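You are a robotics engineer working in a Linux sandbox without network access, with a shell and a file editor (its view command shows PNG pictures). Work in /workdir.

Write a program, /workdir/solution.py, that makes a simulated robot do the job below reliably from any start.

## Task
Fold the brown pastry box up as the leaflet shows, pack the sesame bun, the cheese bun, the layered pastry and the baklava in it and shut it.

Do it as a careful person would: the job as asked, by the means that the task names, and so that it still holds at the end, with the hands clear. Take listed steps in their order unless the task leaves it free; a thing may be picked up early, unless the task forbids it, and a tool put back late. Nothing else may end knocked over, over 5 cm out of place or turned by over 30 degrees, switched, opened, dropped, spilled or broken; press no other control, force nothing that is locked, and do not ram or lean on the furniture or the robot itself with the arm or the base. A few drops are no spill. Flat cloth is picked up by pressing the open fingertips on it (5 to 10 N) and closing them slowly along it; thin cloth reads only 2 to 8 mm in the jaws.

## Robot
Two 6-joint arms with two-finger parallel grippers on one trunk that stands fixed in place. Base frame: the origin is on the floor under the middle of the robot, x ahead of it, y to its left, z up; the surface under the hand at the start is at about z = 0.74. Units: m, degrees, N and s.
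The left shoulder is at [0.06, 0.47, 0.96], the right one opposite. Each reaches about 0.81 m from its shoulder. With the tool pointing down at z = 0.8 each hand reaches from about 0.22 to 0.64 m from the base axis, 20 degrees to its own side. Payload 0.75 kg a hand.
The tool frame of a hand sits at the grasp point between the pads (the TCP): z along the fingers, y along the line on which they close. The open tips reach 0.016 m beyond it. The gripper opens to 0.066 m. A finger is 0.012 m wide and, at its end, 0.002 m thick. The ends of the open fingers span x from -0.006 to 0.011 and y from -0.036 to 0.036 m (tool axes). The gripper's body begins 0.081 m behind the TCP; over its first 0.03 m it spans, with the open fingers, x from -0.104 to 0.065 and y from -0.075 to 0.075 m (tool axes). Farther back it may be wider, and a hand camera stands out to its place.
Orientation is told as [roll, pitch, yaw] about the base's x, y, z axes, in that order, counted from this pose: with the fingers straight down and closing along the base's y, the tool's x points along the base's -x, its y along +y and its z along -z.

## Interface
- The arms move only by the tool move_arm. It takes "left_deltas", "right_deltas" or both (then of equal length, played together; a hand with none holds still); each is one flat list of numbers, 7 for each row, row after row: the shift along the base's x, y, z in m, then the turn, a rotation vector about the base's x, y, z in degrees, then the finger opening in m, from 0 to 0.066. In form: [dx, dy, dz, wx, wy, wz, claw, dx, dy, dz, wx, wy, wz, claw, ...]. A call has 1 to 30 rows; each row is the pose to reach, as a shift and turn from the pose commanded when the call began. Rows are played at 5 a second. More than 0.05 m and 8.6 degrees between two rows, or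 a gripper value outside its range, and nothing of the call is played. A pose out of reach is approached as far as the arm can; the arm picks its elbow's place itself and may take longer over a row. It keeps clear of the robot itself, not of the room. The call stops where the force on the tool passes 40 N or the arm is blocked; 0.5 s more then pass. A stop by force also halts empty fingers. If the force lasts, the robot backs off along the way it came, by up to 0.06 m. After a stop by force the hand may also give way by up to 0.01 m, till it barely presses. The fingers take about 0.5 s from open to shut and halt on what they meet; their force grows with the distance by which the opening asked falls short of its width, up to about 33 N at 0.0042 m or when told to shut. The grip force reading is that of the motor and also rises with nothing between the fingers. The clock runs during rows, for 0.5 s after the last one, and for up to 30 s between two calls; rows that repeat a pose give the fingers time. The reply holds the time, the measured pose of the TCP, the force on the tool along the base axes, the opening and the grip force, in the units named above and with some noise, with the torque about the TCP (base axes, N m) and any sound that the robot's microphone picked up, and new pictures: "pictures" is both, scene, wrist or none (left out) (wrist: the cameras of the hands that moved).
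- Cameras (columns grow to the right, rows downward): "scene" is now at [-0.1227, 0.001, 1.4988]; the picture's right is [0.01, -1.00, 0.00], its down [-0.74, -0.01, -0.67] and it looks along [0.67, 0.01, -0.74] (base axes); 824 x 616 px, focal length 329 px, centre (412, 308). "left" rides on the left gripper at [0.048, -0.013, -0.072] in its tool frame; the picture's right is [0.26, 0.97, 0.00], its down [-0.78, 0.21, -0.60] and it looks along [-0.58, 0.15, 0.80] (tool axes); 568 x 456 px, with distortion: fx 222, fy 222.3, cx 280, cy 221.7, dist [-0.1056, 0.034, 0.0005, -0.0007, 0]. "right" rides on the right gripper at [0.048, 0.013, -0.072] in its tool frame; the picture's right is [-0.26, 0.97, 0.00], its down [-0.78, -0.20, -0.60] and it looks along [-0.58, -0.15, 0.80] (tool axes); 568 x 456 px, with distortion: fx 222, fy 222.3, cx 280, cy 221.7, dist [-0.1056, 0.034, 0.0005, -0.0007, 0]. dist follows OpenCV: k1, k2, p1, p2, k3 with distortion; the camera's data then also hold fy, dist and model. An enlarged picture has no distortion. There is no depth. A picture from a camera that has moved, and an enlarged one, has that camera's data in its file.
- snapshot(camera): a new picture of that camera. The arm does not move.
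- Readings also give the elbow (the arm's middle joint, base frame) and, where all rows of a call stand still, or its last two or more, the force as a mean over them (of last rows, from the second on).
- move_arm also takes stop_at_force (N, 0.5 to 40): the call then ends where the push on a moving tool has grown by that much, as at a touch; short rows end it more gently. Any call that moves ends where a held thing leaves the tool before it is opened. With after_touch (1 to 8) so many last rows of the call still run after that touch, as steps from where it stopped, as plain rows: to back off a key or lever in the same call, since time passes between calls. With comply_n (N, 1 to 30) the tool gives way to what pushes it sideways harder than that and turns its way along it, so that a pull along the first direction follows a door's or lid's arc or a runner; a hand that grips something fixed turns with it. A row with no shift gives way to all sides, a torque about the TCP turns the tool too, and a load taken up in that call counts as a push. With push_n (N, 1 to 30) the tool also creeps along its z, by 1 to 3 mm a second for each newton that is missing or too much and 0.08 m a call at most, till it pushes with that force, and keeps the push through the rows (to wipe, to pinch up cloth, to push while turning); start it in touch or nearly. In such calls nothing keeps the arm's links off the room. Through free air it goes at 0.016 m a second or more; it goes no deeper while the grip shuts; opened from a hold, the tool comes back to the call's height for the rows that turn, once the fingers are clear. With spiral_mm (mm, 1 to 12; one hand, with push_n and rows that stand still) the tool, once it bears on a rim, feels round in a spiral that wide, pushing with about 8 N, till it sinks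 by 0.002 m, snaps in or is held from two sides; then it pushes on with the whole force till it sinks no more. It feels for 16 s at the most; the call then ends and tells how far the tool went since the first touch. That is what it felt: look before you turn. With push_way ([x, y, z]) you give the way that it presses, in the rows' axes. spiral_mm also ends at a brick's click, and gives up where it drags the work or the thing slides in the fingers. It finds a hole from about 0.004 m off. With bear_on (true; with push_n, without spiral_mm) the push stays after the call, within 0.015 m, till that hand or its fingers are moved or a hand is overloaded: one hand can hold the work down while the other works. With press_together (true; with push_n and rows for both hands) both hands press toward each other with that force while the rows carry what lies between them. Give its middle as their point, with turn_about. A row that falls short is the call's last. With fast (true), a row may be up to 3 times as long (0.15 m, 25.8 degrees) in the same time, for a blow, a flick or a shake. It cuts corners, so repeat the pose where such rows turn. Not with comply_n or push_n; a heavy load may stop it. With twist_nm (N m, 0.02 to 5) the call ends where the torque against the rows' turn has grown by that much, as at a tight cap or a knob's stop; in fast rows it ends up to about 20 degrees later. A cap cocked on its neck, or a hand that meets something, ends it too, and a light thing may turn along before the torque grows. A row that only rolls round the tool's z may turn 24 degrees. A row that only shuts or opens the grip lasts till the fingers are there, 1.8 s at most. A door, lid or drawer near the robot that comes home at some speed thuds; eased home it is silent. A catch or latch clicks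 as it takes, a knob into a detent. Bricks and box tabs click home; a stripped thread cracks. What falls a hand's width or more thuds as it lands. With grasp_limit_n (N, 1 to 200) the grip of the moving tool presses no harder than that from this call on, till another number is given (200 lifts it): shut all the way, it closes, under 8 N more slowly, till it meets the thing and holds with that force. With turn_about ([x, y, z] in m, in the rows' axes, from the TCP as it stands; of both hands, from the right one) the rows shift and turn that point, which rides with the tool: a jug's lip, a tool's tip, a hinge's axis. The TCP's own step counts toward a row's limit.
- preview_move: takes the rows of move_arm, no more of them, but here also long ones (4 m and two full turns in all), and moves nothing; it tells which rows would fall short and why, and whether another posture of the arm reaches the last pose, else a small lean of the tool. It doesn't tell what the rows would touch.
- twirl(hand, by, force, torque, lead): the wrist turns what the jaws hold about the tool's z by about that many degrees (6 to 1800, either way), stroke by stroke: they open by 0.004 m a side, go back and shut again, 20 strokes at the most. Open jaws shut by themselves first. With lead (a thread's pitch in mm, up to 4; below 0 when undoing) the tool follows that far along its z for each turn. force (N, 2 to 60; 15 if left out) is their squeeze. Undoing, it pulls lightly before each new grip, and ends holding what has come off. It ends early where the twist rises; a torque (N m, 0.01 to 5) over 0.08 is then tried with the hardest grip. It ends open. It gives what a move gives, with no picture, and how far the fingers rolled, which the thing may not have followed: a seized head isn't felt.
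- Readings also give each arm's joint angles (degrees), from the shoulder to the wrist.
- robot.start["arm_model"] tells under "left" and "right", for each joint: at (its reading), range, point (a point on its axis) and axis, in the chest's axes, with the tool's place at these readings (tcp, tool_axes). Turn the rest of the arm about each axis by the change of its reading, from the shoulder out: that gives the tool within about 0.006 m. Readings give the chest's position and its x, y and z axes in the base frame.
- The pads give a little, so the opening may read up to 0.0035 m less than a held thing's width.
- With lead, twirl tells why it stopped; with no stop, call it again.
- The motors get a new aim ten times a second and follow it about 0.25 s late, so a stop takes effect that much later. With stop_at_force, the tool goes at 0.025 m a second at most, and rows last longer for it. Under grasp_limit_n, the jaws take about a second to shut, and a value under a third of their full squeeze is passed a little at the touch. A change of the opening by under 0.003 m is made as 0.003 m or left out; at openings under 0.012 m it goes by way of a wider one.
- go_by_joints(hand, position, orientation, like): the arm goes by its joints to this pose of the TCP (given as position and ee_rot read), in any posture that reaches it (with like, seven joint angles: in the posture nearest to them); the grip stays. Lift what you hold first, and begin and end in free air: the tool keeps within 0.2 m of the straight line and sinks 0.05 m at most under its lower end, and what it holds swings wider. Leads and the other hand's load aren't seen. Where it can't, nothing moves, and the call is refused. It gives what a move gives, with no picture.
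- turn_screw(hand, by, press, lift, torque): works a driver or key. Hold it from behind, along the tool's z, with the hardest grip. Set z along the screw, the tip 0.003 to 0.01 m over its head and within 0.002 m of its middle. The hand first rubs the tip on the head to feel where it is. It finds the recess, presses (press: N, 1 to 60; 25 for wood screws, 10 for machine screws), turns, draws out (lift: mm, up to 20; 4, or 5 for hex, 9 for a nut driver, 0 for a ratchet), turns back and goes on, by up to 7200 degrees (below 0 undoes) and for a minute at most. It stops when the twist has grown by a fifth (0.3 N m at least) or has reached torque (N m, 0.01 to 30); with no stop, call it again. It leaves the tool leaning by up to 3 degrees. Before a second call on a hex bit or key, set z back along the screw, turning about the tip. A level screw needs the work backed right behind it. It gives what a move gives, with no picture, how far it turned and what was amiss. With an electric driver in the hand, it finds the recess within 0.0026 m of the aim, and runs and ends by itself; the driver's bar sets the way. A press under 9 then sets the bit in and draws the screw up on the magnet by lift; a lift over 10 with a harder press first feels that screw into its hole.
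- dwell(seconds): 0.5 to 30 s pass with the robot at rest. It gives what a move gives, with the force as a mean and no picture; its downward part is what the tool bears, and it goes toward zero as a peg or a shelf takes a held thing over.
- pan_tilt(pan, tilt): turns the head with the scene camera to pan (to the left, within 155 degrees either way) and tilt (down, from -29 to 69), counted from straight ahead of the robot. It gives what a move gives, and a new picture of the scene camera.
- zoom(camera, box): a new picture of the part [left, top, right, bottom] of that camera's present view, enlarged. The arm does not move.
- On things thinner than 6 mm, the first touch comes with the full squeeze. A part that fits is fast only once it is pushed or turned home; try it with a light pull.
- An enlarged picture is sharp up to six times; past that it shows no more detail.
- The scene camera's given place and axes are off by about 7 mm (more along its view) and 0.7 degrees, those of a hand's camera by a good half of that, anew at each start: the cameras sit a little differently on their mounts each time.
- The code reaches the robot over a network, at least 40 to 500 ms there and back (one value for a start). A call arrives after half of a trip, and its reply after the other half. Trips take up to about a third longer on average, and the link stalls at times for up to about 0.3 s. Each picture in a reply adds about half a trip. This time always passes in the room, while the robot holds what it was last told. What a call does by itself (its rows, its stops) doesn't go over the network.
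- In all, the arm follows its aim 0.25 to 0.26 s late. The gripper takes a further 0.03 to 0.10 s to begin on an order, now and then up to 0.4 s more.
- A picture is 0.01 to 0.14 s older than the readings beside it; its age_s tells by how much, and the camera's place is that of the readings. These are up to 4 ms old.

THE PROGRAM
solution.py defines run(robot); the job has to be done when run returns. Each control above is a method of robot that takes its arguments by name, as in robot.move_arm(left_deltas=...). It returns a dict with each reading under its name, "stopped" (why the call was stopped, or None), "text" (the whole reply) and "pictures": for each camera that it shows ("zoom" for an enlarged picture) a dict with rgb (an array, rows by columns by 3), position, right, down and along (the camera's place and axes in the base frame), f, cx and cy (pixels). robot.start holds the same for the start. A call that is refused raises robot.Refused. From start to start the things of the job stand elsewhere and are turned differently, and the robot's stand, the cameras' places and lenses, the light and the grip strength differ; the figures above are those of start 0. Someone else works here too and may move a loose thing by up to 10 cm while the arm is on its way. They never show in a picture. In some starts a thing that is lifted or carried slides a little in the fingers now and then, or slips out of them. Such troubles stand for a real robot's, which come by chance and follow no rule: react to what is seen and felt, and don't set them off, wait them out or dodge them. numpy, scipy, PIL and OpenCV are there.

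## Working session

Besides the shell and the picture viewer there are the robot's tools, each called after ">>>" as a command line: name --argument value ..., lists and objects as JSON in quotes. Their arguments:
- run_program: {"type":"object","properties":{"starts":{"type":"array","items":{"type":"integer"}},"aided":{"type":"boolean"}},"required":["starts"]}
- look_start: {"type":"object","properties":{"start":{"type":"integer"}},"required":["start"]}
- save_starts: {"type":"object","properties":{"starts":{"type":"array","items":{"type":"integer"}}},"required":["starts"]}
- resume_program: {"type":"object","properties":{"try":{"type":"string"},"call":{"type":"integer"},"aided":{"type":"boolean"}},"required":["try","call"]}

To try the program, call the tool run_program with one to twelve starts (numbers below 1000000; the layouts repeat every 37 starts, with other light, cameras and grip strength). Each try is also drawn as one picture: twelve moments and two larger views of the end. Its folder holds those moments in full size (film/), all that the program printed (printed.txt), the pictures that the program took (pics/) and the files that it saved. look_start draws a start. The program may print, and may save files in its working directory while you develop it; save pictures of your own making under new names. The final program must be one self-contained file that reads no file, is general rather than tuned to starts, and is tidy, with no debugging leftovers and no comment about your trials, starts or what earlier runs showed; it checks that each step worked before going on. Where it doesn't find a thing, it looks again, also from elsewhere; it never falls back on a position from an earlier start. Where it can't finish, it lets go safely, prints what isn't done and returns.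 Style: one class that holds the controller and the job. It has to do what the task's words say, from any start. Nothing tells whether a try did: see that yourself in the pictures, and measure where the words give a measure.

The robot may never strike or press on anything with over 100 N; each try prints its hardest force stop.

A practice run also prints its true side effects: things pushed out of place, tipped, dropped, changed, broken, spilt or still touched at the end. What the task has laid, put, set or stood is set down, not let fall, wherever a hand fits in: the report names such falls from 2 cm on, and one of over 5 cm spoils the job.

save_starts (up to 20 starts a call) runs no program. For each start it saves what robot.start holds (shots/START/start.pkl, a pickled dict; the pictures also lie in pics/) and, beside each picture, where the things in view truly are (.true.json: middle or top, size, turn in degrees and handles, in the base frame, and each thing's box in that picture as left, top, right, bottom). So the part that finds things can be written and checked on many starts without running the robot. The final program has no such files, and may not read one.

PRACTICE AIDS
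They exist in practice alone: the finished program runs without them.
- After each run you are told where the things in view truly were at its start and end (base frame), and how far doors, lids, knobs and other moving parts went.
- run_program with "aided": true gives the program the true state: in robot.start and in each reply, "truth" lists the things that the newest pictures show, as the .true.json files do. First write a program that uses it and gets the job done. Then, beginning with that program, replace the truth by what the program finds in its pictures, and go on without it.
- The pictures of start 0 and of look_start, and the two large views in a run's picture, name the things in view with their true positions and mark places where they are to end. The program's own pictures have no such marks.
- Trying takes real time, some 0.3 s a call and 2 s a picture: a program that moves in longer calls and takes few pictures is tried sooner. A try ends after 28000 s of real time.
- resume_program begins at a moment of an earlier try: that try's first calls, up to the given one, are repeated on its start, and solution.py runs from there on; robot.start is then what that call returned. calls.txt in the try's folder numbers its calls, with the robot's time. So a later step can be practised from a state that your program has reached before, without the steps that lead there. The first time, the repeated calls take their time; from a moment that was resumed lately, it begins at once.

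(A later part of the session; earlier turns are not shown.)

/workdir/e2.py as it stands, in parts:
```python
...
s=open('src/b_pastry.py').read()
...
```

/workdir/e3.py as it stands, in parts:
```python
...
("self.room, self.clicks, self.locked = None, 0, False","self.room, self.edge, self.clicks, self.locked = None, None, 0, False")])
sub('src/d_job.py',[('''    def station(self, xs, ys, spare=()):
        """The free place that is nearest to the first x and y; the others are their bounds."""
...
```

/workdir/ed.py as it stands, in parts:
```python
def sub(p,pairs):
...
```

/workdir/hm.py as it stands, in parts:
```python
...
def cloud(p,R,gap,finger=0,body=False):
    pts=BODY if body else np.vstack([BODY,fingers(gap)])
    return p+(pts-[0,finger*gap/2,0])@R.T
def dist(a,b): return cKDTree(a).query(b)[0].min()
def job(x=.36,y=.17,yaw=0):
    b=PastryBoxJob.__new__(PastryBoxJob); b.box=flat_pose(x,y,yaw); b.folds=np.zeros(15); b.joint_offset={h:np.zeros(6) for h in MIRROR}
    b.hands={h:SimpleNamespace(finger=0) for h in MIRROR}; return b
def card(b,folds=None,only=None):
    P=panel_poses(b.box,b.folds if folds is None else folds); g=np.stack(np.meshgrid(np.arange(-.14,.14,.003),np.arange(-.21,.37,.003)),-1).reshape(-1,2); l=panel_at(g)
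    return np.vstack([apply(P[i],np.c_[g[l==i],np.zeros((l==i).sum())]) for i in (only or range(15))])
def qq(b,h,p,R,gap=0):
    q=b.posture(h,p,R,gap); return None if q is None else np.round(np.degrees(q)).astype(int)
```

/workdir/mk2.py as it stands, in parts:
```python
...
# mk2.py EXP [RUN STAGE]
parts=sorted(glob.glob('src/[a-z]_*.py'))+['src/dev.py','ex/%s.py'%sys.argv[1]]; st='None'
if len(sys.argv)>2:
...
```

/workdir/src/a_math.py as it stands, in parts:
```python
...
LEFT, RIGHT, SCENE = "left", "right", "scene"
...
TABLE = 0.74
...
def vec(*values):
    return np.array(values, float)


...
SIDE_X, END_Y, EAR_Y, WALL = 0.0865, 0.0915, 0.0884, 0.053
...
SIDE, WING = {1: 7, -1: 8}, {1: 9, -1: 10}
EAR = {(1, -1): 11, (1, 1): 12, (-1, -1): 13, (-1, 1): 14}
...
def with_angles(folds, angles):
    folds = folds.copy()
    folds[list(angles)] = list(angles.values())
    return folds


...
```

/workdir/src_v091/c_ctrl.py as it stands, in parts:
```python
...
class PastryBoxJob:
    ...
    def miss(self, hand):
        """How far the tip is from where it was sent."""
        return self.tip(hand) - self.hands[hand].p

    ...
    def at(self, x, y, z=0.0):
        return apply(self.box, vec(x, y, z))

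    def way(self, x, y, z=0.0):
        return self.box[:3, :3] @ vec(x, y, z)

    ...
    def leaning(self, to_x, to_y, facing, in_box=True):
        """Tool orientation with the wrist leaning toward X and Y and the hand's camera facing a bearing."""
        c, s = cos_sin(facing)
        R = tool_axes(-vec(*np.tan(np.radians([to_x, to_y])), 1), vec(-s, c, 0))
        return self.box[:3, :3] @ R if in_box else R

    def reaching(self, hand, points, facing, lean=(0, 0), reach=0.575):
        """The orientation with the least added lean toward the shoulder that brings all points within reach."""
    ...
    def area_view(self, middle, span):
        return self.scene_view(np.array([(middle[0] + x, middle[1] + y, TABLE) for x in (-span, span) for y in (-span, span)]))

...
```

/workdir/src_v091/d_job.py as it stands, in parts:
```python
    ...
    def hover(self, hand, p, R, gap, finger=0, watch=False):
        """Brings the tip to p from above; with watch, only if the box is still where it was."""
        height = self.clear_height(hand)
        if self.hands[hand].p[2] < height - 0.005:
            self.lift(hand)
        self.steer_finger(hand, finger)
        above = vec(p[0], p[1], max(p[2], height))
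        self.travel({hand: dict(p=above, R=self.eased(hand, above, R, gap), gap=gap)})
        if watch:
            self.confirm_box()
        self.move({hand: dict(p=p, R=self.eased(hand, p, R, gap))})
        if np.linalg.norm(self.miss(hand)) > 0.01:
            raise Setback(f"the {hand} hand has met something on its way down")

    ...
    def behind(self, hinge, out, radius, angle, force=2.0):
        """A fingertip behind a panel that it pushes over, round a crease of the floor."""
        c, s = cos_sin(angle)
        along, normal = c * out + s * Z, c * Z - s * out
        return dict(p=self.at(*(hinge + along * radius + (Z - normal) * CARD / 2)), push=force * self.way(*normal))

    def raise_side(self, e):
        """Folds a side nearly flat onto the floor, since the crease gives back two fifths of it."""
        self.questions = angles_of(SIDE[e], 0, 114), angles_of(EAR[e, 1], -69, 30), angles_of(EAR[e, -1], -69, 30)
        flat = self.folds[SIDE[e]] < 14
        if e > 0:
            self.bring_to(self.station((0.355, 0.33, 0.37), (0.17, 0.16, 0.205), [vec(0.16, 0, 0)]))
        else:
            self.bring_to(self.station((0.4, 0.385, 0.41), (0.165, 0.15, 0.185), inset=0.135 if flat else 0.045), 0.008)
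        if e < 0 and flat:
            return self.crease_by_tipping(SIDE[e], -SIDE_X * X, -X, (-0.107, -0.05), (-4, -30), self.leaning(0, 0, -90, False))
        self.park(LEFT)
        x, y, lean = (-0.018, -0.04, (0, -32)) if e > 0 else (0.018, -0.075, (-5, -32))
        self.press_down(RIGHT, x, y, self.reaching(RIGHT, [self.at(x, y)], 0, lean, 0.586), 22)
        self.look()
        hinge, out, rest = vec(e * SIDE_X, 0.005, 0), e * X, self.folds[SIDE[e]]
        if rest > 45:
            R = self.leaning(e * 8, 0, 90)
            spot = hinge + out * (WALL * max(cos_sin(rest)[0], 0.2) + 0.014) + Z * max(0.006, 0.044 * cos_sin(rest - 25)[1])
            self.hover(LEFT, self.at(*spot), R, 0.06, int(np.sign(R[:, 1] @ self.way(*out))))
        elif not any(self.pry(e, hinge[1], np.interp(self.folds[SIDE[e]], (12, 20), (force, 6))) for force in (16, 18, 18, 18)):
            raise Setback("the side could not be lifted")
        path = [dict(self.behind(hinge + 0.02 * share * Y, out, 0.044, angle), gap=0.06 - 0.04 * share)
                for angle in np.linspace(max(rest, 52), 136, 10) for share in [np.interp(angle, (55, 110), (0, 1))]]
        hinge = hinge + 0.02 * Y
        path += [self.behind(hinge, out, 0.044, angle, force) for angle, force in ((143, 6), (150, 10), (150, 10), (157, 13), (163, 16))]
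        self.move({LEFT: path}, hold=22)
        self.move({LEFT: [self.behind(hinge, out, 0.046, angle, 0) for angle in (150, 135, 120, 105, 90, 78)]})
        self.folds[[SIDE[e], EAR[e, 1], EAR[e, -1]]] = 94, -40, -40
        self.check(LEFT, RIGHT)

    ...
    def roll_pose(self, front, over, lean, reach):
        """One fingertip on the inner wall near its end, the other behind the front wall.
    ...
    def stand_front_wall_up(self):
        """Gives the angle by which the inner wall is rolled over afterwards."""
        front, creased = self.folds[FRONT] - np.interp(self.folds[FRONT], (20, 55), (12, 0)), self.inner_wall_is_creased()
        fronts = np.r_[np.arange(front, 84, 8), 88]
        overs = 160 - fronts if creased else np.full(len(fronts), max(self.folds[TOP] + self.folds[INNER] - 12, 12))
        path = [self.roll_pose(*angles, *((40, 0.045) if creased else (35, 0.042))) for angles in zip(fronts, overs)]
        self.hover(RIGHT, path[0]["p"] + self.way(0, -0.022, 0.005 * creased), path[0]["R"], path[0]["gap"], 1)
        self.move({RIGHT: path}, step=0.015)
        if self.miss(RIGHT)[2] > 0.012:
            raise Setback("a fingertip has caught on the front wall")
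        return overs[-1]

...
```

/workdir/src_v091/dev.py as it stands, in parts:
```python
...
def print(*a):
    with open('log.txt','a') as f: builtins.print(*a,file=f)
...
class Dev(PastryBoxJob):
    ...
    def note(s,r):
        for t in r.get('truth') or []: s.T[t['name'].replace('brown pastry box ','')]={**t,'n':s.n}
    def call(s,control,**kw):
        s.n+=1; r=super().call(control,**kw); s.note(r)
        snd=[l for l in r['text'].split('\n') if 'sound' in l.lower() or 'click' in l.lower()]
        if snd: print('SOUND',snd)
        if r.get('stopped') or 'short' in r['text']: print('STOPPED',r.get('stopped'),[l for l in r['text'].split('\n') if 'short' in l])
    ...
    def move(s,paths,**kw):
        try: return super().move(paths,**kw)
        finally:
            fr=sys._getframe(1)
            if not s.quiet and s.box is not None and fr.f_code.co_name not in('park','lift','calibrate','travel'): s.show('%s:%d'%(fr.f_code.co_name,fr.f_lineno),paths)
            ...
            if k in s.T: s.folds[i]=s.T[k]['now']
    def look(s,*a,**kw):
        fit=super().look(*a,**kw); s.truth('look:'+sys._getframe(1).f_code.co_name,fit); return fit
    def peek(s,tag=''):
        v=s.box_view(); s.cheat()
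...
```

View /workdir/m.png

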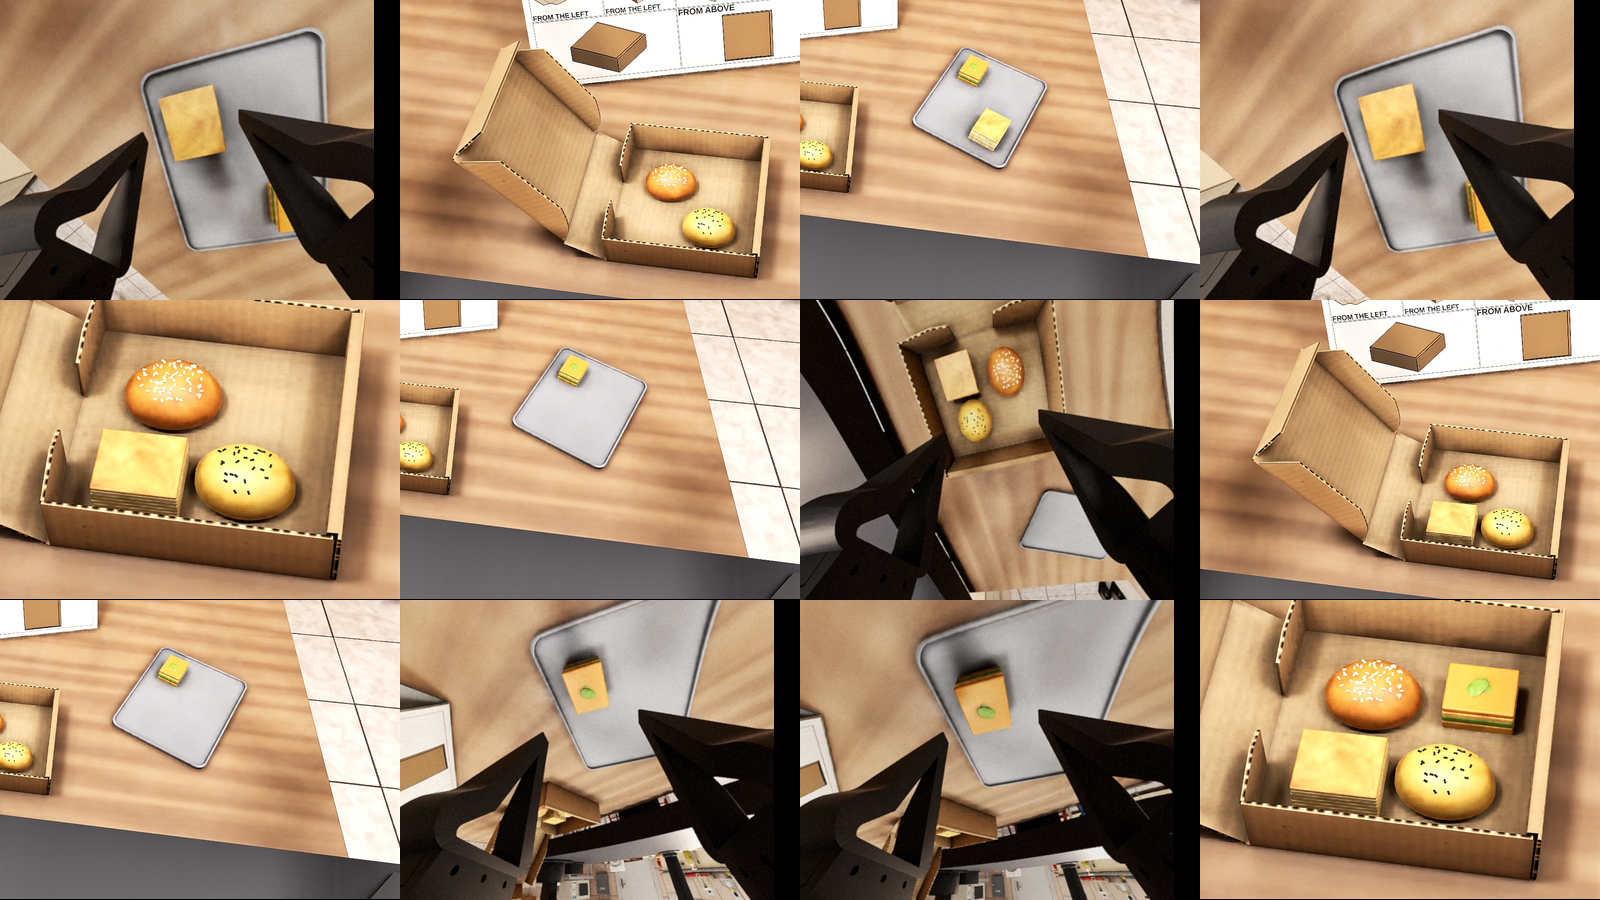

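```bash
cd /workdir && for f in runs/089_start*/log.txt runs/090_start*/log.txt runs/092_start*/log.txt; do echo -n "$(echo $f | cut -d/ -f2) "; grep -E "raise_side:[0-9]+ l" $f | awk 'NR==1 || NR==3 || NR==4' | grep -vE " 4[4-9]\.[0-9]\] err" | sed -E 's/.*B (\[[^]]*\]) err (\[[^]]*\]) F (\[[^]]*\]).*/\1\2F\3/' | tr -s ' ' | tr '\n' '|'; echo; done; sed -n 120,150p runs/092_start117/log.txt | cut -c1-150 | grep -E "raise_side|bring|look:check"
```

```text
089_start37 [44.4 20.8 17.7][-0.4 -4.2 1.9]F[ 7.7 -1.3 20.3]|[-42.9 18.4 16.4][ 2. -6.6 0.6]F[-5. -1.8 16.9]|
089_start39 [41.5 19.5 18. ][-3.4 -5.5 2.2]F[ 7.1 -1.8 20.4]|[-43.9 18.2 17.5][ 0.9 -6.8 1.7]F[-7.7 -0.3 18.1]|
089_start40 [43.7 20.4 18. ][-1.2 -4.6 2.2]F[ 6.3 -2.1 22.2]|[-46.1 21.8 16.9][-1.3 -3.2 1.1]F[-6.8 -0.4 18.8]|[-97.2 25.4 46. ][ 0.3 0.4 -0.2]F[ 2.9 -3.6 -2. ]|
089_start43 [43.6 19.5 17.6][-1.3 -5.5 1.8]F[ 6. 0.5 25.5]|[-49.8 19.8 23.8][0. 0. 0.]F[-1. 0.2 4.7]|[-46.4 24.5 17.1][-1.5 -0.5 1.3]F[-9.8 3.6 22.1]|
089_start44 [44.3 21.1 18.5][-0.5 -3.9 2.7]F[ 6.1 -2.1 19.9]|
089_start45 [40.3 23. 16.2][-4.6 -2. 0.4]F[ 4.5 -0.1 19.6]|[-43.4 21. 17.1][ 1.5 -4. 1.3]F[-4.9 -1.9 14.4]|
089_start47 [42.6 20. 18.9][-2.2 -5. 3.1]F[ 8.3 -2.2 20.6]|[-46.9 20.3 17.6][-2.1 -4.7 1.8]F[-10.1 2.1 20. ]|[-96.5 25.2 47. ][1. 0.2 0.8]F[ 3.1 -2.7 -1.4]|
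089_start48 [42.9 22.4 16.9][-2. -2.6 1.1]F[ 6.9 -1.3 21.3]|[-45.2 21.2 15.6][-0.3 -3.8 -0.2]F[-5.3 -0.9 16.4]|
089_start49 [42.8 20.8 18.1][-2.1 -4.2 2.3]F[ 6.8 -1.8 21.1]|[-45.3 20.8 16.4][-0.4 -4.2 0.6]F[-6.2 -1.4 16.8]|
089_start51 [44.8 22.4 18.5][-0.1 -2.6 2.7]F[ 7.2 0.5 22.9]|[-47.8 20.5 17.5][-3. -4.5 1.7]F[-10.2 1.8 21.9]|
089_start52 [44.4 20.8 18.1][-0.5 -4.2 2.3]F[ 7.2 -1.6 20.9]|[-45.5 20.8 16.7][-0.6 -4.2 0.9]F[-5.7 -1.1 15.5]|
089_start75 [42.5 20.7 17.8][-2.3 -4.3 2. ]F[ 8.4 -0.9 19.5]|[-43.4 21.2 15.9][ 1.4 -3.8 0.1]F[-5.8 -0.3 18.4]|
090_start44 [43.7 22.1 18.6][-1.2 -2.9 2.8]F[ 5.8 -2. 20.2]|[-43.1 16.6 18. ][ 1.7 -8.4 2.2]F[-7.7 -2.6 17.3]|
090_start74 [44.2 22.8 16.9][-0.7 -2.2 1.1]F[ 7.4 -1.1 22.4]|[-43.4 20.7 17.2][ 1.4 -4.3 1.4]F[-5.6 -1. 13.9]|
090_start81 [43.6 21.4 18.8][-1.3 -3.6 3. ]F[ 8. -1.3 20.3]|[-45.9 19.5 17.1][-1. -5.5 1.3]F[-8.8 -0. 19.9]|
090_start93 [44.3 19.9 18.8][-0.6 -5.1 3. ]F[ 8.3 -1.7 20.7]|[-44.3 18.3 17.2][ 0.5 -6.7 1.4]F[-7.5 -0.6 19. ]|
092_start113 [43.9 19.4 18. ][-0.9 -5.6 2.2]F[ 6.7 -2.1 20.8]|[-42.8 20.7 18.3][ 2.1 -4.3 2.5]F[-7.3 -1.9 15.1]|
092_start116 [44.2 21. 17.4][-0.6 -4. 1.6]F[ 7.7 -0.5 22. ]|[-47.5 20.1 17.3][-2.7 -4.9 1.5]F[-8.8 -0.3 19. ]|
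092_start117 [44.8 21.9 17.8][-0.1 -3.1 2. ]F[ 6.3 0.4 22.3]|[-50.5 21. 23.8][0. 0. 0.]F[-2.4 -0.1 5.9]|[-46. 24.2 16.9][-1.2 -0.8 1.1]F[-9.5 3.6 21.5]|
092_start122 [42.6 20.6 17.5][-2.3 -4.4 1.7]F[ 6.3 -2.9 18.2]|[-44.7 19. 15.8][ 0.1 -6. -0. ]F[-6. -2.1 16. ]|
092_start127 [43.5 22. 18.1][-1.3 -3. 2.3]F[ 7.1 -0.5 22.6]|[-46.1 20.9 16.8][-1.3 -4.1 1. ]F[-7.9 -1.1 18.3]|
092_start129 [42.8 21.9 16.5][-2.1 -3.1 0.7]F[ 6.7 -1.4 20.4]|[-47. 18.2 16.5][-2.1 -6.8 0.7]F[-8.2 -1.4 17.1]|
  bring_to [385. 185.   0.] from [413.1 196.   -7.3]
  > look:bring_to [136] true [0.383, 0.194, 0.742] 0.0 tilt 0 est-true [ 4.4 -4.7] -0.9 q 0.95 bw=2/0 lid=-2/0 S+=90/92 S-=77/76 W-=1/0 E+f=-43/-43 E+
  > look:raise_side [141] true [0.383, 0.195, 0.741] 0.0 tilt 0 est-true [ 4.6 -5. ] -0.8 q 0.96 bw=2/0 lid=-2?/0 S+=90/92 S-=77/76 W-=1?/0 E+f=-43/-4
[145] raise_side:1293 l B [-46.   24.2  16.9] err [-1.2 -0.8  1.1] F [-9.5  3.6 21.5] g 22.0 q [ 43  24 118 -10  34 140]
[146] raise_side:1294 l B [-96.6  25.7  46.6] err [0.9 0.7 0.5] F [ 3.4 -2.7 -2.2] g 20.7 q [ 49  15 126 -11  36 147]
  > look:check [149] true [0.384, 0.194, 0.741] 0.0 tilt 0 est-true [ 4.6 -4.1] -0.9 q 0.88 bw=2/0 lid=-2/0 S+=90/92 S-=94/92 W-=1/0 E+f=-43/-43 E+b=-
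  bring_to [380. 200.   0.] from [388.6 189.9  -0.9]
  > look:check [163] true [0.384, 0.195, 0.742] 0.0 tilt 0 est-true [ 4.8 -5. ] -1.0 q 0.92 lid=-2?/0 S+=92/91 S-=94/92 W-=1?/0 E+f=-43/-43 E+b=88/87 
```

```bash
cd /workdir && cat hm.py | head -50; cat dry.py | head -40
```

```text
# dev: offline hand model + clearance checks
import glob,numpy as np
from scipy.spatial import cKDTree
exec(''.join(open(p).read() for p in sorted(glob.glob('src/[a-z]_*.py'))))
np.set_printoptions(precision=1,suppress=True,linewidth=200)
def blk(x,y,z,h=0.006):
    g=np.stack(np.meshgrid(*[np.linspace(a,b,max(2,int((b-a)/h)+1)) for a,b in (x,y,z)],indexing='ij'),-1)
    m=np.ones(g.shape[:3],bool); m[1:-1,1:-1,1:-1]=False; return g[m]
BODY=np.vstack([blk((-.033,.033),(-.075,.075),(-.125,-.097)),blk((-.035,.035),(-.035,.035),(-.24,-.125)),blk((-.104,-.06),(-.023,.023),(-.16,-.105)),blk((-.06,-.03),(-.02,.02),(-.175,-.15)),blk((.04,.065),(-.022,.022),(-.11,-.088))])
def fingers(gap):
    out=[]
    for d in np.arange(0,.097,.004):
        w=min(.005+d*.3,.028); t=min(.002+d*.42,.024)
        for s in (1,-1):
            out+= [(x,s*(gap/2+y),-d) for x in np.linspace(-w,w,2+int(w/.003)) for y in (0,t)]
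    return np.array(out)
def cloud(p,R,gap,finger=0,body=False):
    pts=BODY if body else np.vstack([BODY,fingers(gap)])
    return p+(pts-[0,finger*gap/2,0])@R.T
def dist(a,b): return cKDTree(a).query(b)[0].min()
def job(x=.36,y=.17,yaw=0):
    b=PastryBoxJob.__new__(PastryBoxJob); b.box=flat_pose(x,y,yaw); b.folds=np.zeros(15); b.joint_offset={h:np.zeros(6) for h in MIRROR}
    b.hands={h:SimpleNamespace(finger=0) for h in MIRROR}; return b
def card(b,folds=None,only=None):
    P=panel_poses(b.box,b.folds if folds is None else folds); g=np.stack(np.meshgrid(np.arange(-.14,.14,.003),np.arange(-.21,.37,.003)),-1).reshape(-1,2); l=panel_at(g)
    return np.vstack([apply(P[i],np.c_[g[l==i],np.zeros((l==i).sum())]) for i in (only or range(15))])
def qq(b,h,p,R,gap=0):
    q=b.posture(h,p,R,gap); return None if q is None else np.round(np.degrees(q)).astype(int)
# dev: dry run with an ideal robot; reports reach, joint ranges, hand-hand and platform distances
from hm import *
import sys
class Dry(PastryBoxJob):
    def __init__(s,place,folds={}):
        s.joint_offset={h:np.zeros(6) for h in MIRROR}; s.box=flat_pose(*place); s.folds=with_angles(np.zeros(15),folds) if folds else np.zeros(15)
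        s.room=lambda p: np.ones(len(p)); s.clicks=2; s.packed=[]; s.questions=(); s.hands={}; s.log=[]
        for h in MIRROR:
            s.hands[h]=st=SimpleNamespace(finger=0,lag=np.zeros(6),trim=np.zeros(6),p=vec(0.3,-0.52*MIRROR[h],1.03),R=s.leaning(0,0,45,False),gap=.066,push=NONE)
            st.q=s.posture(h,st.p,st.R,st.gap)
    def joints(s,h): return s.hands[h].q
    def gap(s,h): return max(s.hands[h].gap,.04*(s.hands[h].gap==0 and bool(s.packed is None)))
    def tip(s,h): return s.hands[h].p.copy()
    def settle(s,h): pass
    def look(s,*a,**k): pass
    def bring_to(s,*a): pass
    def station(s,*a): pass
    def play(s,*a,**k): pass
    def move(s,paths,step=.03,twist=7,hold=0,**k):
        paths={h:[p] if isinstance(p,dict) else p for h,p in paths.items()}; rows=s.spread_out(paths,step,twist)
        f=sys._getframe(1); tag=f.f_code.co_name+':%d'%f.f_lineno
        for k in range(len(list(rows.values())[0])):
            for h in rows:
                st=s.hands[h]; r=rows[h][k]; q=inverse(h,r['p']-r['R']@s.tip_in_tool(h,r['gap']),r['R'],st.q)
                vars(st).update(r)
                if q is not None: st.q=q
            C={h:cloud(st.p,st.R,st.gap,st.finger)[::3] for h,st in s.hands.items()}
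            d=dist(C[LEFT],C[RIGHT]) if np.linalg.norm(s.hands[LEFT].p-s.hands[RIGHT].p)<.4 else .3
            for h in rows:
                st=s.hands[h]; c=C[h]; pl=np.hypot(np.maximum(c[:,0]-PLATFORM_X,0),np.maximum(c[:,2]-PLATFORM_Z,0)).min()
                s.log.append((tag,h,wrist_reach(h,st.p+0,st.R) if 0 else np.linalg.norm(st.p-st.R@s.tip_in_tool(h,st.gap)-st.R[:,2]*WRIST_TO_TCP-shoulder(h)),d,pl,*np.degrees(st.q)))
    def report(s,name):
        for h in MIRROR:
            L=[l for l in s.log if l[1]==h]
            if not L: continue
            A=np.array([l[2:] for l in L]); w=lambda i:L[i][0]
            print('%-14s'%name,h[0],'reach %.3f..%.3f(%s)'%(A[:,0].min(),A[:,0].max(),w(A[:,0].argmax())),'hands %.0f(%s)'%(A[:,1].min()*1e3,w(A[:,1].argmin())),'plat %.0f'%(A[:,2].min()*1e3),'J2 %d J3 %d J4 %d..%d J5 %d..%d J6 %d..%d'%(A[:,4].min(),A[:,5].max(),A[:,6].min(),A[:,6].max(),A[:,7].min(),A[:,7].max(),A[:,8].min(),A[:,8].max()))
def dry(name,place,folds,f):
    b=Dry(place,folds)
    try: f(b)
```

```bash
cd /workdir && cat > t56.py <<'E'
from hm import *
def clear(place,x,y,lean,facing=0):
    b=job(*place); 
    try: R=b.reaching(RIGHT,[b.at(x,y)],facing,lean,0.586)
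    except Setback: return 'unreach'
    H=cloud(b.at(x,y,.005),R,0); out=[]
    for S,E in ((136,0),(142,-20),(148,-40),(155,-60),(161,-79)):
        out.append(dist(H,card(b,with_angles(b.folds,{SIDE[-1]:S,EAR[-1,-1]:E}),[SIDE[-1],EAR[-1,-1]]))*1e3)
    b.hands[LEFT].finger=0; RL=b.leaning(-8,0,90); f=int(np.sign(RL[:,1]@b.way(-1,0)))
    dl=min(dist(H,cloud(b.behind(vec(-SIDE_X,.025,0),-X,.044,a)['p'],RL,.02,f)) for a in (110,136,150,163))
    t=-R[:,2]; return 'lean %3.0f %3.0f'%tuple(np.degrees(np.arctan(t[:2]/t[2]))),np.round(out).astype(int),'hands %.0f'%(dl*1e3),'low %.0f'%((cloud(b.at(x,y,.005),R,0,body=True)[:,2].min()-TABLE)*1e3),qq(b,RIGHT,b.at(x,y,.005),R)
for place in ((.4,.165,0),(.385,.195,0),(.41,.19,0),(.425,.165,0)):
    print(place)
    for x,y,lean,fac in ((.018,-.075,(-5,-32),0),(.018,-.075,(5,-32),0),(.035,-.075,(0,-32),0),(.018,-.075,(-5,-32),-20),(.018,-.075,(0,-32),-20),(.018,-.075,(-5,-32),20),(.025,-.075,(0,-32),-90)):
        print('  ',x,lean,fac,*clear(place,x,y,lean,fac))
E
python3 t56.py
```

```text
(0.4, 0.165, 0)
   0.018 (-5, -32) 0 lean  -5 -32 [28 20 18 18 19] hands 23 low 45 [52 61 54 25 39 35]
   0.018 (5, -32) 0 lean   5 -32 [40 35 33 33 35] hands 33 low 45 [50 67 41 30 53 37]
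   0.035 (0, -32) 0 lean  -0 -32 [39 38 38 38 38] hands 38 low 48 [50 67 41 27 50 36]
   0.018 (-5, -32) -20 lean  -5 -32 [35 33 26 16 19] hands 39 low 44 [52 61 54 25 39 58]
   0.018 (0, -32) -20 lean  -0 -32 [40 40 33 25 26] hands 43 low 44 [51 64 49 28 45 58]
   0.018 (-5, -32) 20 lean  -5 -32 [27 22 18 15 27] hands 28 low 44 [52 61 53 25 39 13]
   0.025 (0, -32) -90 lean  -0 -32 [39 32 30 30 33] hands 39 low 39 [ 51  64  48  28  46 125]
(0.385, 0.195, 0)
   0.018 (-5, -32) 0 lean  -5 -32 [28 20 18 18 19] hands 23 low 45 [55 66 45 21 42 42]
   0.018 (5, -32) 0 lean   2 -35 [33 28 28 29 31] hands 35 low 39 [53 68 41 31 47 37]
   0.035 (0, -32) 0 lean  -3 -35 [33 32 33 33 34] hands 38 low 39 [53 68 41 27 44 37]
   0.018 (-5, -32) -20 lean  -5 -32 [35 33 26 16 19] hands 39 low 44 [55 65 45 21 42 65]
   0.018 (0, -32) -20 lean  -1 -33 [39 38 31 23 26] hands 44 low 42 [54 67 41 25 46 64]
   0.018 (-5, -32) 20 lean  -5 -32 [27 22 18 15 27] hands 28 low 44 [55 66 44 21 43 19]
   0.025 (0, -32) -90 lean  -1 -34 [36 29 27 28 31] hands 40 low 34 [ 54  67  43  26  45 129]
(0.41, 0.19, 0)
   0.018 (-5, -32) 0 lean  -7 -34 [24 17 15 15 17] hands 26 low 40 [53 67 42 22 42 38]
   0.018 (5, -32) 0 lean  -0 -38 [28 24 24 25 28] hands 37 low 36 [51 69 40 33 45 33]
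   0.035 (0, -32) 0 lean  -6 -38 [26 27 28 28 29] hands 40 low 31 [51 69 41 30 40 30]
   0.018 (-5, -32) -20 lean  -7 -34 [33 30 22 13 18] hands 38 low 40 [53 67 42 23 42 62]
   0.018 (0, -32) -20 lean  -3 -35 [35 33 26 18 23] hands 47 low 37 [52 68 41 28 44 60]
   0.018 (-5, -32) 20 lean  -7 -34 [24 19 15 15 29] hands 30 low 40 [53 67 41 22 42 16]
   0.025 (0, -32) -90 lean  -5 -37 [29 23 21 23 28] hands 42 low 25 [ 51  67  44  30  41 125]
(0.425, 0.165, 0)
   0.018 (-5, -32) 0 lean  -5 -32 [28 20 18 18 19] hands 23 low 45 [50 66 44 24 44 36]
   0.018 (5, -32) 0 lean   2 -35 [33 28 27 28 30] hands 34 low 40 [48 68 40 32 50 32]
   0.035 (0, -32) 0 lean  -4 -36 [31 31 31 31 32] hands 38 low 37 [48 68 41 30 44 30]
   0.018 (-5, -32) -20 lean  -5 -32 [35 33 26 16 19] hands 39 low 44 [50 65 45 24 44 59]
   0.018 (0, -32) -20 lean  -1 -33 [39 38 31 23 25] hands 44 low 42 [49 68 40 27 49 58]
   0.018 (-5, -32) 20 lean  -5 -32 [27 22 18 15 27] hands 28 low 44 [50 66 44 24 45 13]
   0.025 (0, -32) -90 lean  -2 -34 [34 27 26 26 30] hands 40 low 32 [ 49  66  44  29  45 123]
```

```bash
cd /workdir && python3 - <<'E'
import glob,re,numpy as np
from collections import defaultdict
D=defaultdict(list)
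for f in glob.glob('runs/089_start*/log.txt')+glob.glob('runs/09[02]_start*/log.txt'):
    prev=None
    for l in open(f):
        m=re.match(r'\[(\d+)\] (\w+):(\d+) ([lr]) B (\[[^]]*\]) err (\[[^]]*\]) F (\[[^]]*\])',l)
        if m:
            a=lambda s:np.array(s.strip('[]').split(),float); F=a(m[7]); B=a(m[5])
            D[m[2],m[4],'far' if m[2] in('pry',) and (B[0]>0)==(m[4]=='l') else ''].append((np.linalg.norm(F),f.split('/')[1],int(m[1]),F,a(m[6])))
for k,v in D.items():
    v.sort(key=lambda x:-x[0])
    if v[0][0]>24: print(k,len(v),'median %.0f'%np.median([x[0] for x in v]),[(round(x[0]),x[1],x[2],x[3].tolist()) for x in v[:3]])
E
sed -n 38,62p runs/092_start113/log.txt | cut -c1-140
```

```text
('press_down', 'l', '') 63 median 21 [(29, '089_start43', 220, [-2.0, 4.6, 28.4]), (28, '090_start93', 216, [0.4, 2.5, 27.9]), (27, '092_start113', 180, [-0.6, 4.7, 26.2])]
('press_down', 'r', '') 192 median 22 [(35, '092_start113', 81, [-2.4, -5.4, 34.5]), (32, '092_start113', 97, [-7.4, -10.3, 29.9]), (32, '089_start40', 185, [-6.4, -9.5, 29.4])]
('drag', 'l', '') 34 median 12 [(25, '089_start51', 28, [-9.5, 4.5, 23.0]), (23, '089_start43', 28, [-7.2, 7.4, 21.1]), (23, '089_start51', 52, [-1.4, 3.4, 22.9])]
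('pry', 'l', 'far') 131 median 10 [(26, '089_start52', 60, [25.8, -1.0, 0.4]), (25, '089_start37', 47, [25.4, -1.0, -0.3]), (25, '089_start47', 47, [25.1, -0.8, 2.3])]
('pry', 'r', 'far') 102 median 28 [(35, '089_start75', 47, [-16.0, -11.7, 28.3]), (34, '092_start116', 48, [-6.0, -14.2, 29.8]), (33, '090_start44', 59, [-7.6, -12.1, 30.0])]
('raise_side', 'l', '') 88 median 6 [(26, '089_start43', 50, [6.0, 0.5, 25.5]), (24, '089_start43', 129, [-9.8, 3.6, 22.1]), (24, '089_start51', 156, [-10.2, 1.8, 21.9])]
('pry', 'r', '') 42 median 26 [(32, '092_start113', 101, [-3.3, -10.0, 30.4]), (28, '092_start116', 93, [6.4, -1.1, 27.4]), (28, '089_start49', 93, [3.8, -2.0, 27.8])]
('draw_down', 'r', '') 78 median 15 [(31, '092_start127', 209, [-8.1, -18.7, 24.0]), (30, '092_start116', 181, [-7.2, -13.5, 26.1]), (29, '089_start40', 228, [-6.7, -16.1, 23.0])]
('seat_tabs', 'r', '') 21 median 30 [(33, '090_start44', 228, [6.5, 7.6, 31.8]), (33, '089_start52', 231, [3.0, 3.3, 32.6]), (32, '092_start116', 191, [5.3, 7.5, 30.5])]
[28] drag:1143 l B [-17.1 199.2   4.3] err [ 3.5 -0.9  1.3] F [ 1.8 -1.3  9.6] g 0.0 q [ 21  21 128   1  28  57]
[28] drag:1143 r B [ 105.5 -132.3    6.8] err [-0.5 -1.8  3.4] F [-5.8 -7.8 14.1] g 0.0 q [53 63 43 -1 70 44]
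  > look:bring_to [30] true [0.356, 0.168, 0.742] -2.0 tilt 0 est-true [-4.7  3.7] -1.4 q 0.99 
SETTLE left [ 2.6 -1.7  0.5]
SETTLE right [ 3.2 -0.4  2.8]
  > look:confirm_box [33] true [0.356, 0.168, 0.742] -2.0 tilt 0 est-true [-4.8  3.7] -1.4 q 1.00 
[34] hover:1081 r B [-19.3 -42.4  20. ] err [-1.4 -2.4  2. ] F [-1.5 -2.7  1.1] g 0.0 q [61 58 57 21 38 49]
[35] press_down:1096 r B [-18.1 -40.6   6. ] err [-0.2 -0.6  2. ] F [-1.3 -2.3 20.9] g 0.0 q [61 60 57 22 37 48]
  > look:raise_side [36] true [0.357, 0.168, 0.741] -2.0 tilt 0 est-true [-4.9  4.6] -1.3 q 0.99 
SETTLE left [-1.8 -3.3 -0.5]
[38] hover:1081 l B [147.8   6.   11.8] err [-2.2  1.  -2.4] F [-1.  -1.2  0.3] g 65.9 q [ 33  49  70   6  66 120]
[39] pry:1246 l B [139.    8.2   1.7] err [-1.   3.2  1.4] F [18.1 -1.1  2.9] g 66.1 q [ 34  48  74   6  63 120]
[39] pry:1246 r B [-19.2 -41.4   6.3] err [-0.4 -0.5  2.3] F [-8.3  1.4 23.1] g 0.0 q [61 60 57 22 37 48]
[40] pry:1254 l B [110.9  -0.7  31.1] err [-15.6  -8.9  -5. ] F [ 4.9 -2.8 -2. ] g 65.9 q [ 36  43  78   7  66 121]
[40] pry:1254 r B [-19.4 -42.8   5.8] err [-0.6 -2.   1.7] F [-2.7 -6.4 24.8] g 0.0 q [61 60 57 22 37 48]
[41] pry:1257 l B [153.5  11.6  49.2] err [ 1.5  6.6 -1.1] F [-4.1  2.5  0.8] g 65.9 q [ 33  45  70   6  70 120]
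  > look:pry [44] true [0.351, 0.168, 0.741] 0.0 tilt 0 est-true [-5.8  4.4] 0.5 q 0.94 S+=-0/1
SETTLE left [3.2 7.  0.1]
[46] hover:1081 l B [150.8   5.   17.5] err [1.  0.  3.2] F [ 0.4 -0.3  1.2] g 65.9 q [ 34  47  72   6  66 122]
[47] pry:1246 l B [139.7   5.1   1.8] err [-0.1  0.1  1.5] F [22.1 -0.3  0.6] g 66.1 q [ 34  47  76   6  62 123]
[47] pry:1246 r B [-14.1 -41.8   6.1] err [-0.9 -1.7  2. ] F [-13.6  -6.9  25.8] g 0.0 q [61 60 56 22 38 48]
[48] pry:1254 l B [108.1  -8.2  30.1] err [-18.3 -13.3  -5.8] F [ 3.7 -3.6 -1.7] g 65.9 q [ 37  42  79   7  65 123]
[48] pry:1254 r B [-13.7 -42.1   5.6] err [-0.5 -1.9  1.6] F [-1.8 -7.7 25.5] g 0.0 q [61 60 56 22 38 48]
[49] pry:1257 l B [151.4   5.   51.3] err [-0.4  0.   1. ] F [-4.3  3.1  1.4] g 65.9 q [ 34  44  72   6  70 123]
  > look:pry [52] true [0.348, 0.169, 0.741] 1.0 tilt 0 est-true [-5.7  3.9] 1.5 q 0.94 S+=9/10
```

```bash
cd /workdir && python3 - <<'E'
from ed import sub
sub('src/d_job.py',[
("        if np.linalg.norm(self.miss(hand)) > 0.01:\n","        if p[2] < height - 0.01 and np.linalg.norm(self.miss(hand)) > 0.01:\n"),
("""        path += [self.behind(hinge, out, 0.044, angle, force) for angle, force in ((143, 6), (150, 10), (150, 10), (157, 13), (163, 16))]
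        self.move({LEFT: path}, hold=22)
""","""        path += [self.behind(hinge, out, 0.044, angle, force) for angle, force in ((143, 6), (150, 10), (150, 10), (157, 13))]
        self.move({LEFT: path}, hold=2)
        ears_yield = self.miss(LEFT)[2] < 0.005
        self.move({LEFT: self.behind(hinge, out, 0.044, 163, 16) if ears_yield else {}}, hold=20)
"""),
("""        path = [self.roll_pose(*angles, *((40, 0.045) if creased else (35, 0.042))) for angles in zip(fronts, overs)]
""","""        reaches = np.full(len(fronts), 0.045) if creased else np.interp(fronts - front, (0, 16), (0.046, 0.042))
        path = [self.roll_pose(angle, over, 40 if creased else 35, reach) for angle, over, reach in zip(fronts, overs, reaches)]
"""),
])
sub('src/dev.py',[
("""        for t in r.get('truth') or []: s.T[t['name'].replace('brown pastry box ','')]={**t,'n':s.n}
""","""        for t in r.get('truth') or []:
            o=s.T.get(t['name'])
            if o and not t['name'].startswith('brown') and 'centre' in t and np.linalg.norm(np.array(t['centre'])-o['centre'])>.0025: print('MOVED',t['name'],'[%d..%d]'%(o['n'],s.n),(np.array(t['centre'])-o['centre'])*1e3)
            s.T[t['name'].replace('brown pastry box ','')]={**t,'n':s.n}
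"""),
("""    def look(s,*a,**kw):
""","""    def look(s,*a,**kw):
        if sys._getframe(1).f_code.co_name in('check','bring_to','take_stock'): s.area_view(vec(.42,-.2),.2)
"""),
])
E
python3 mk2.py full
```

```text
(no output)
```

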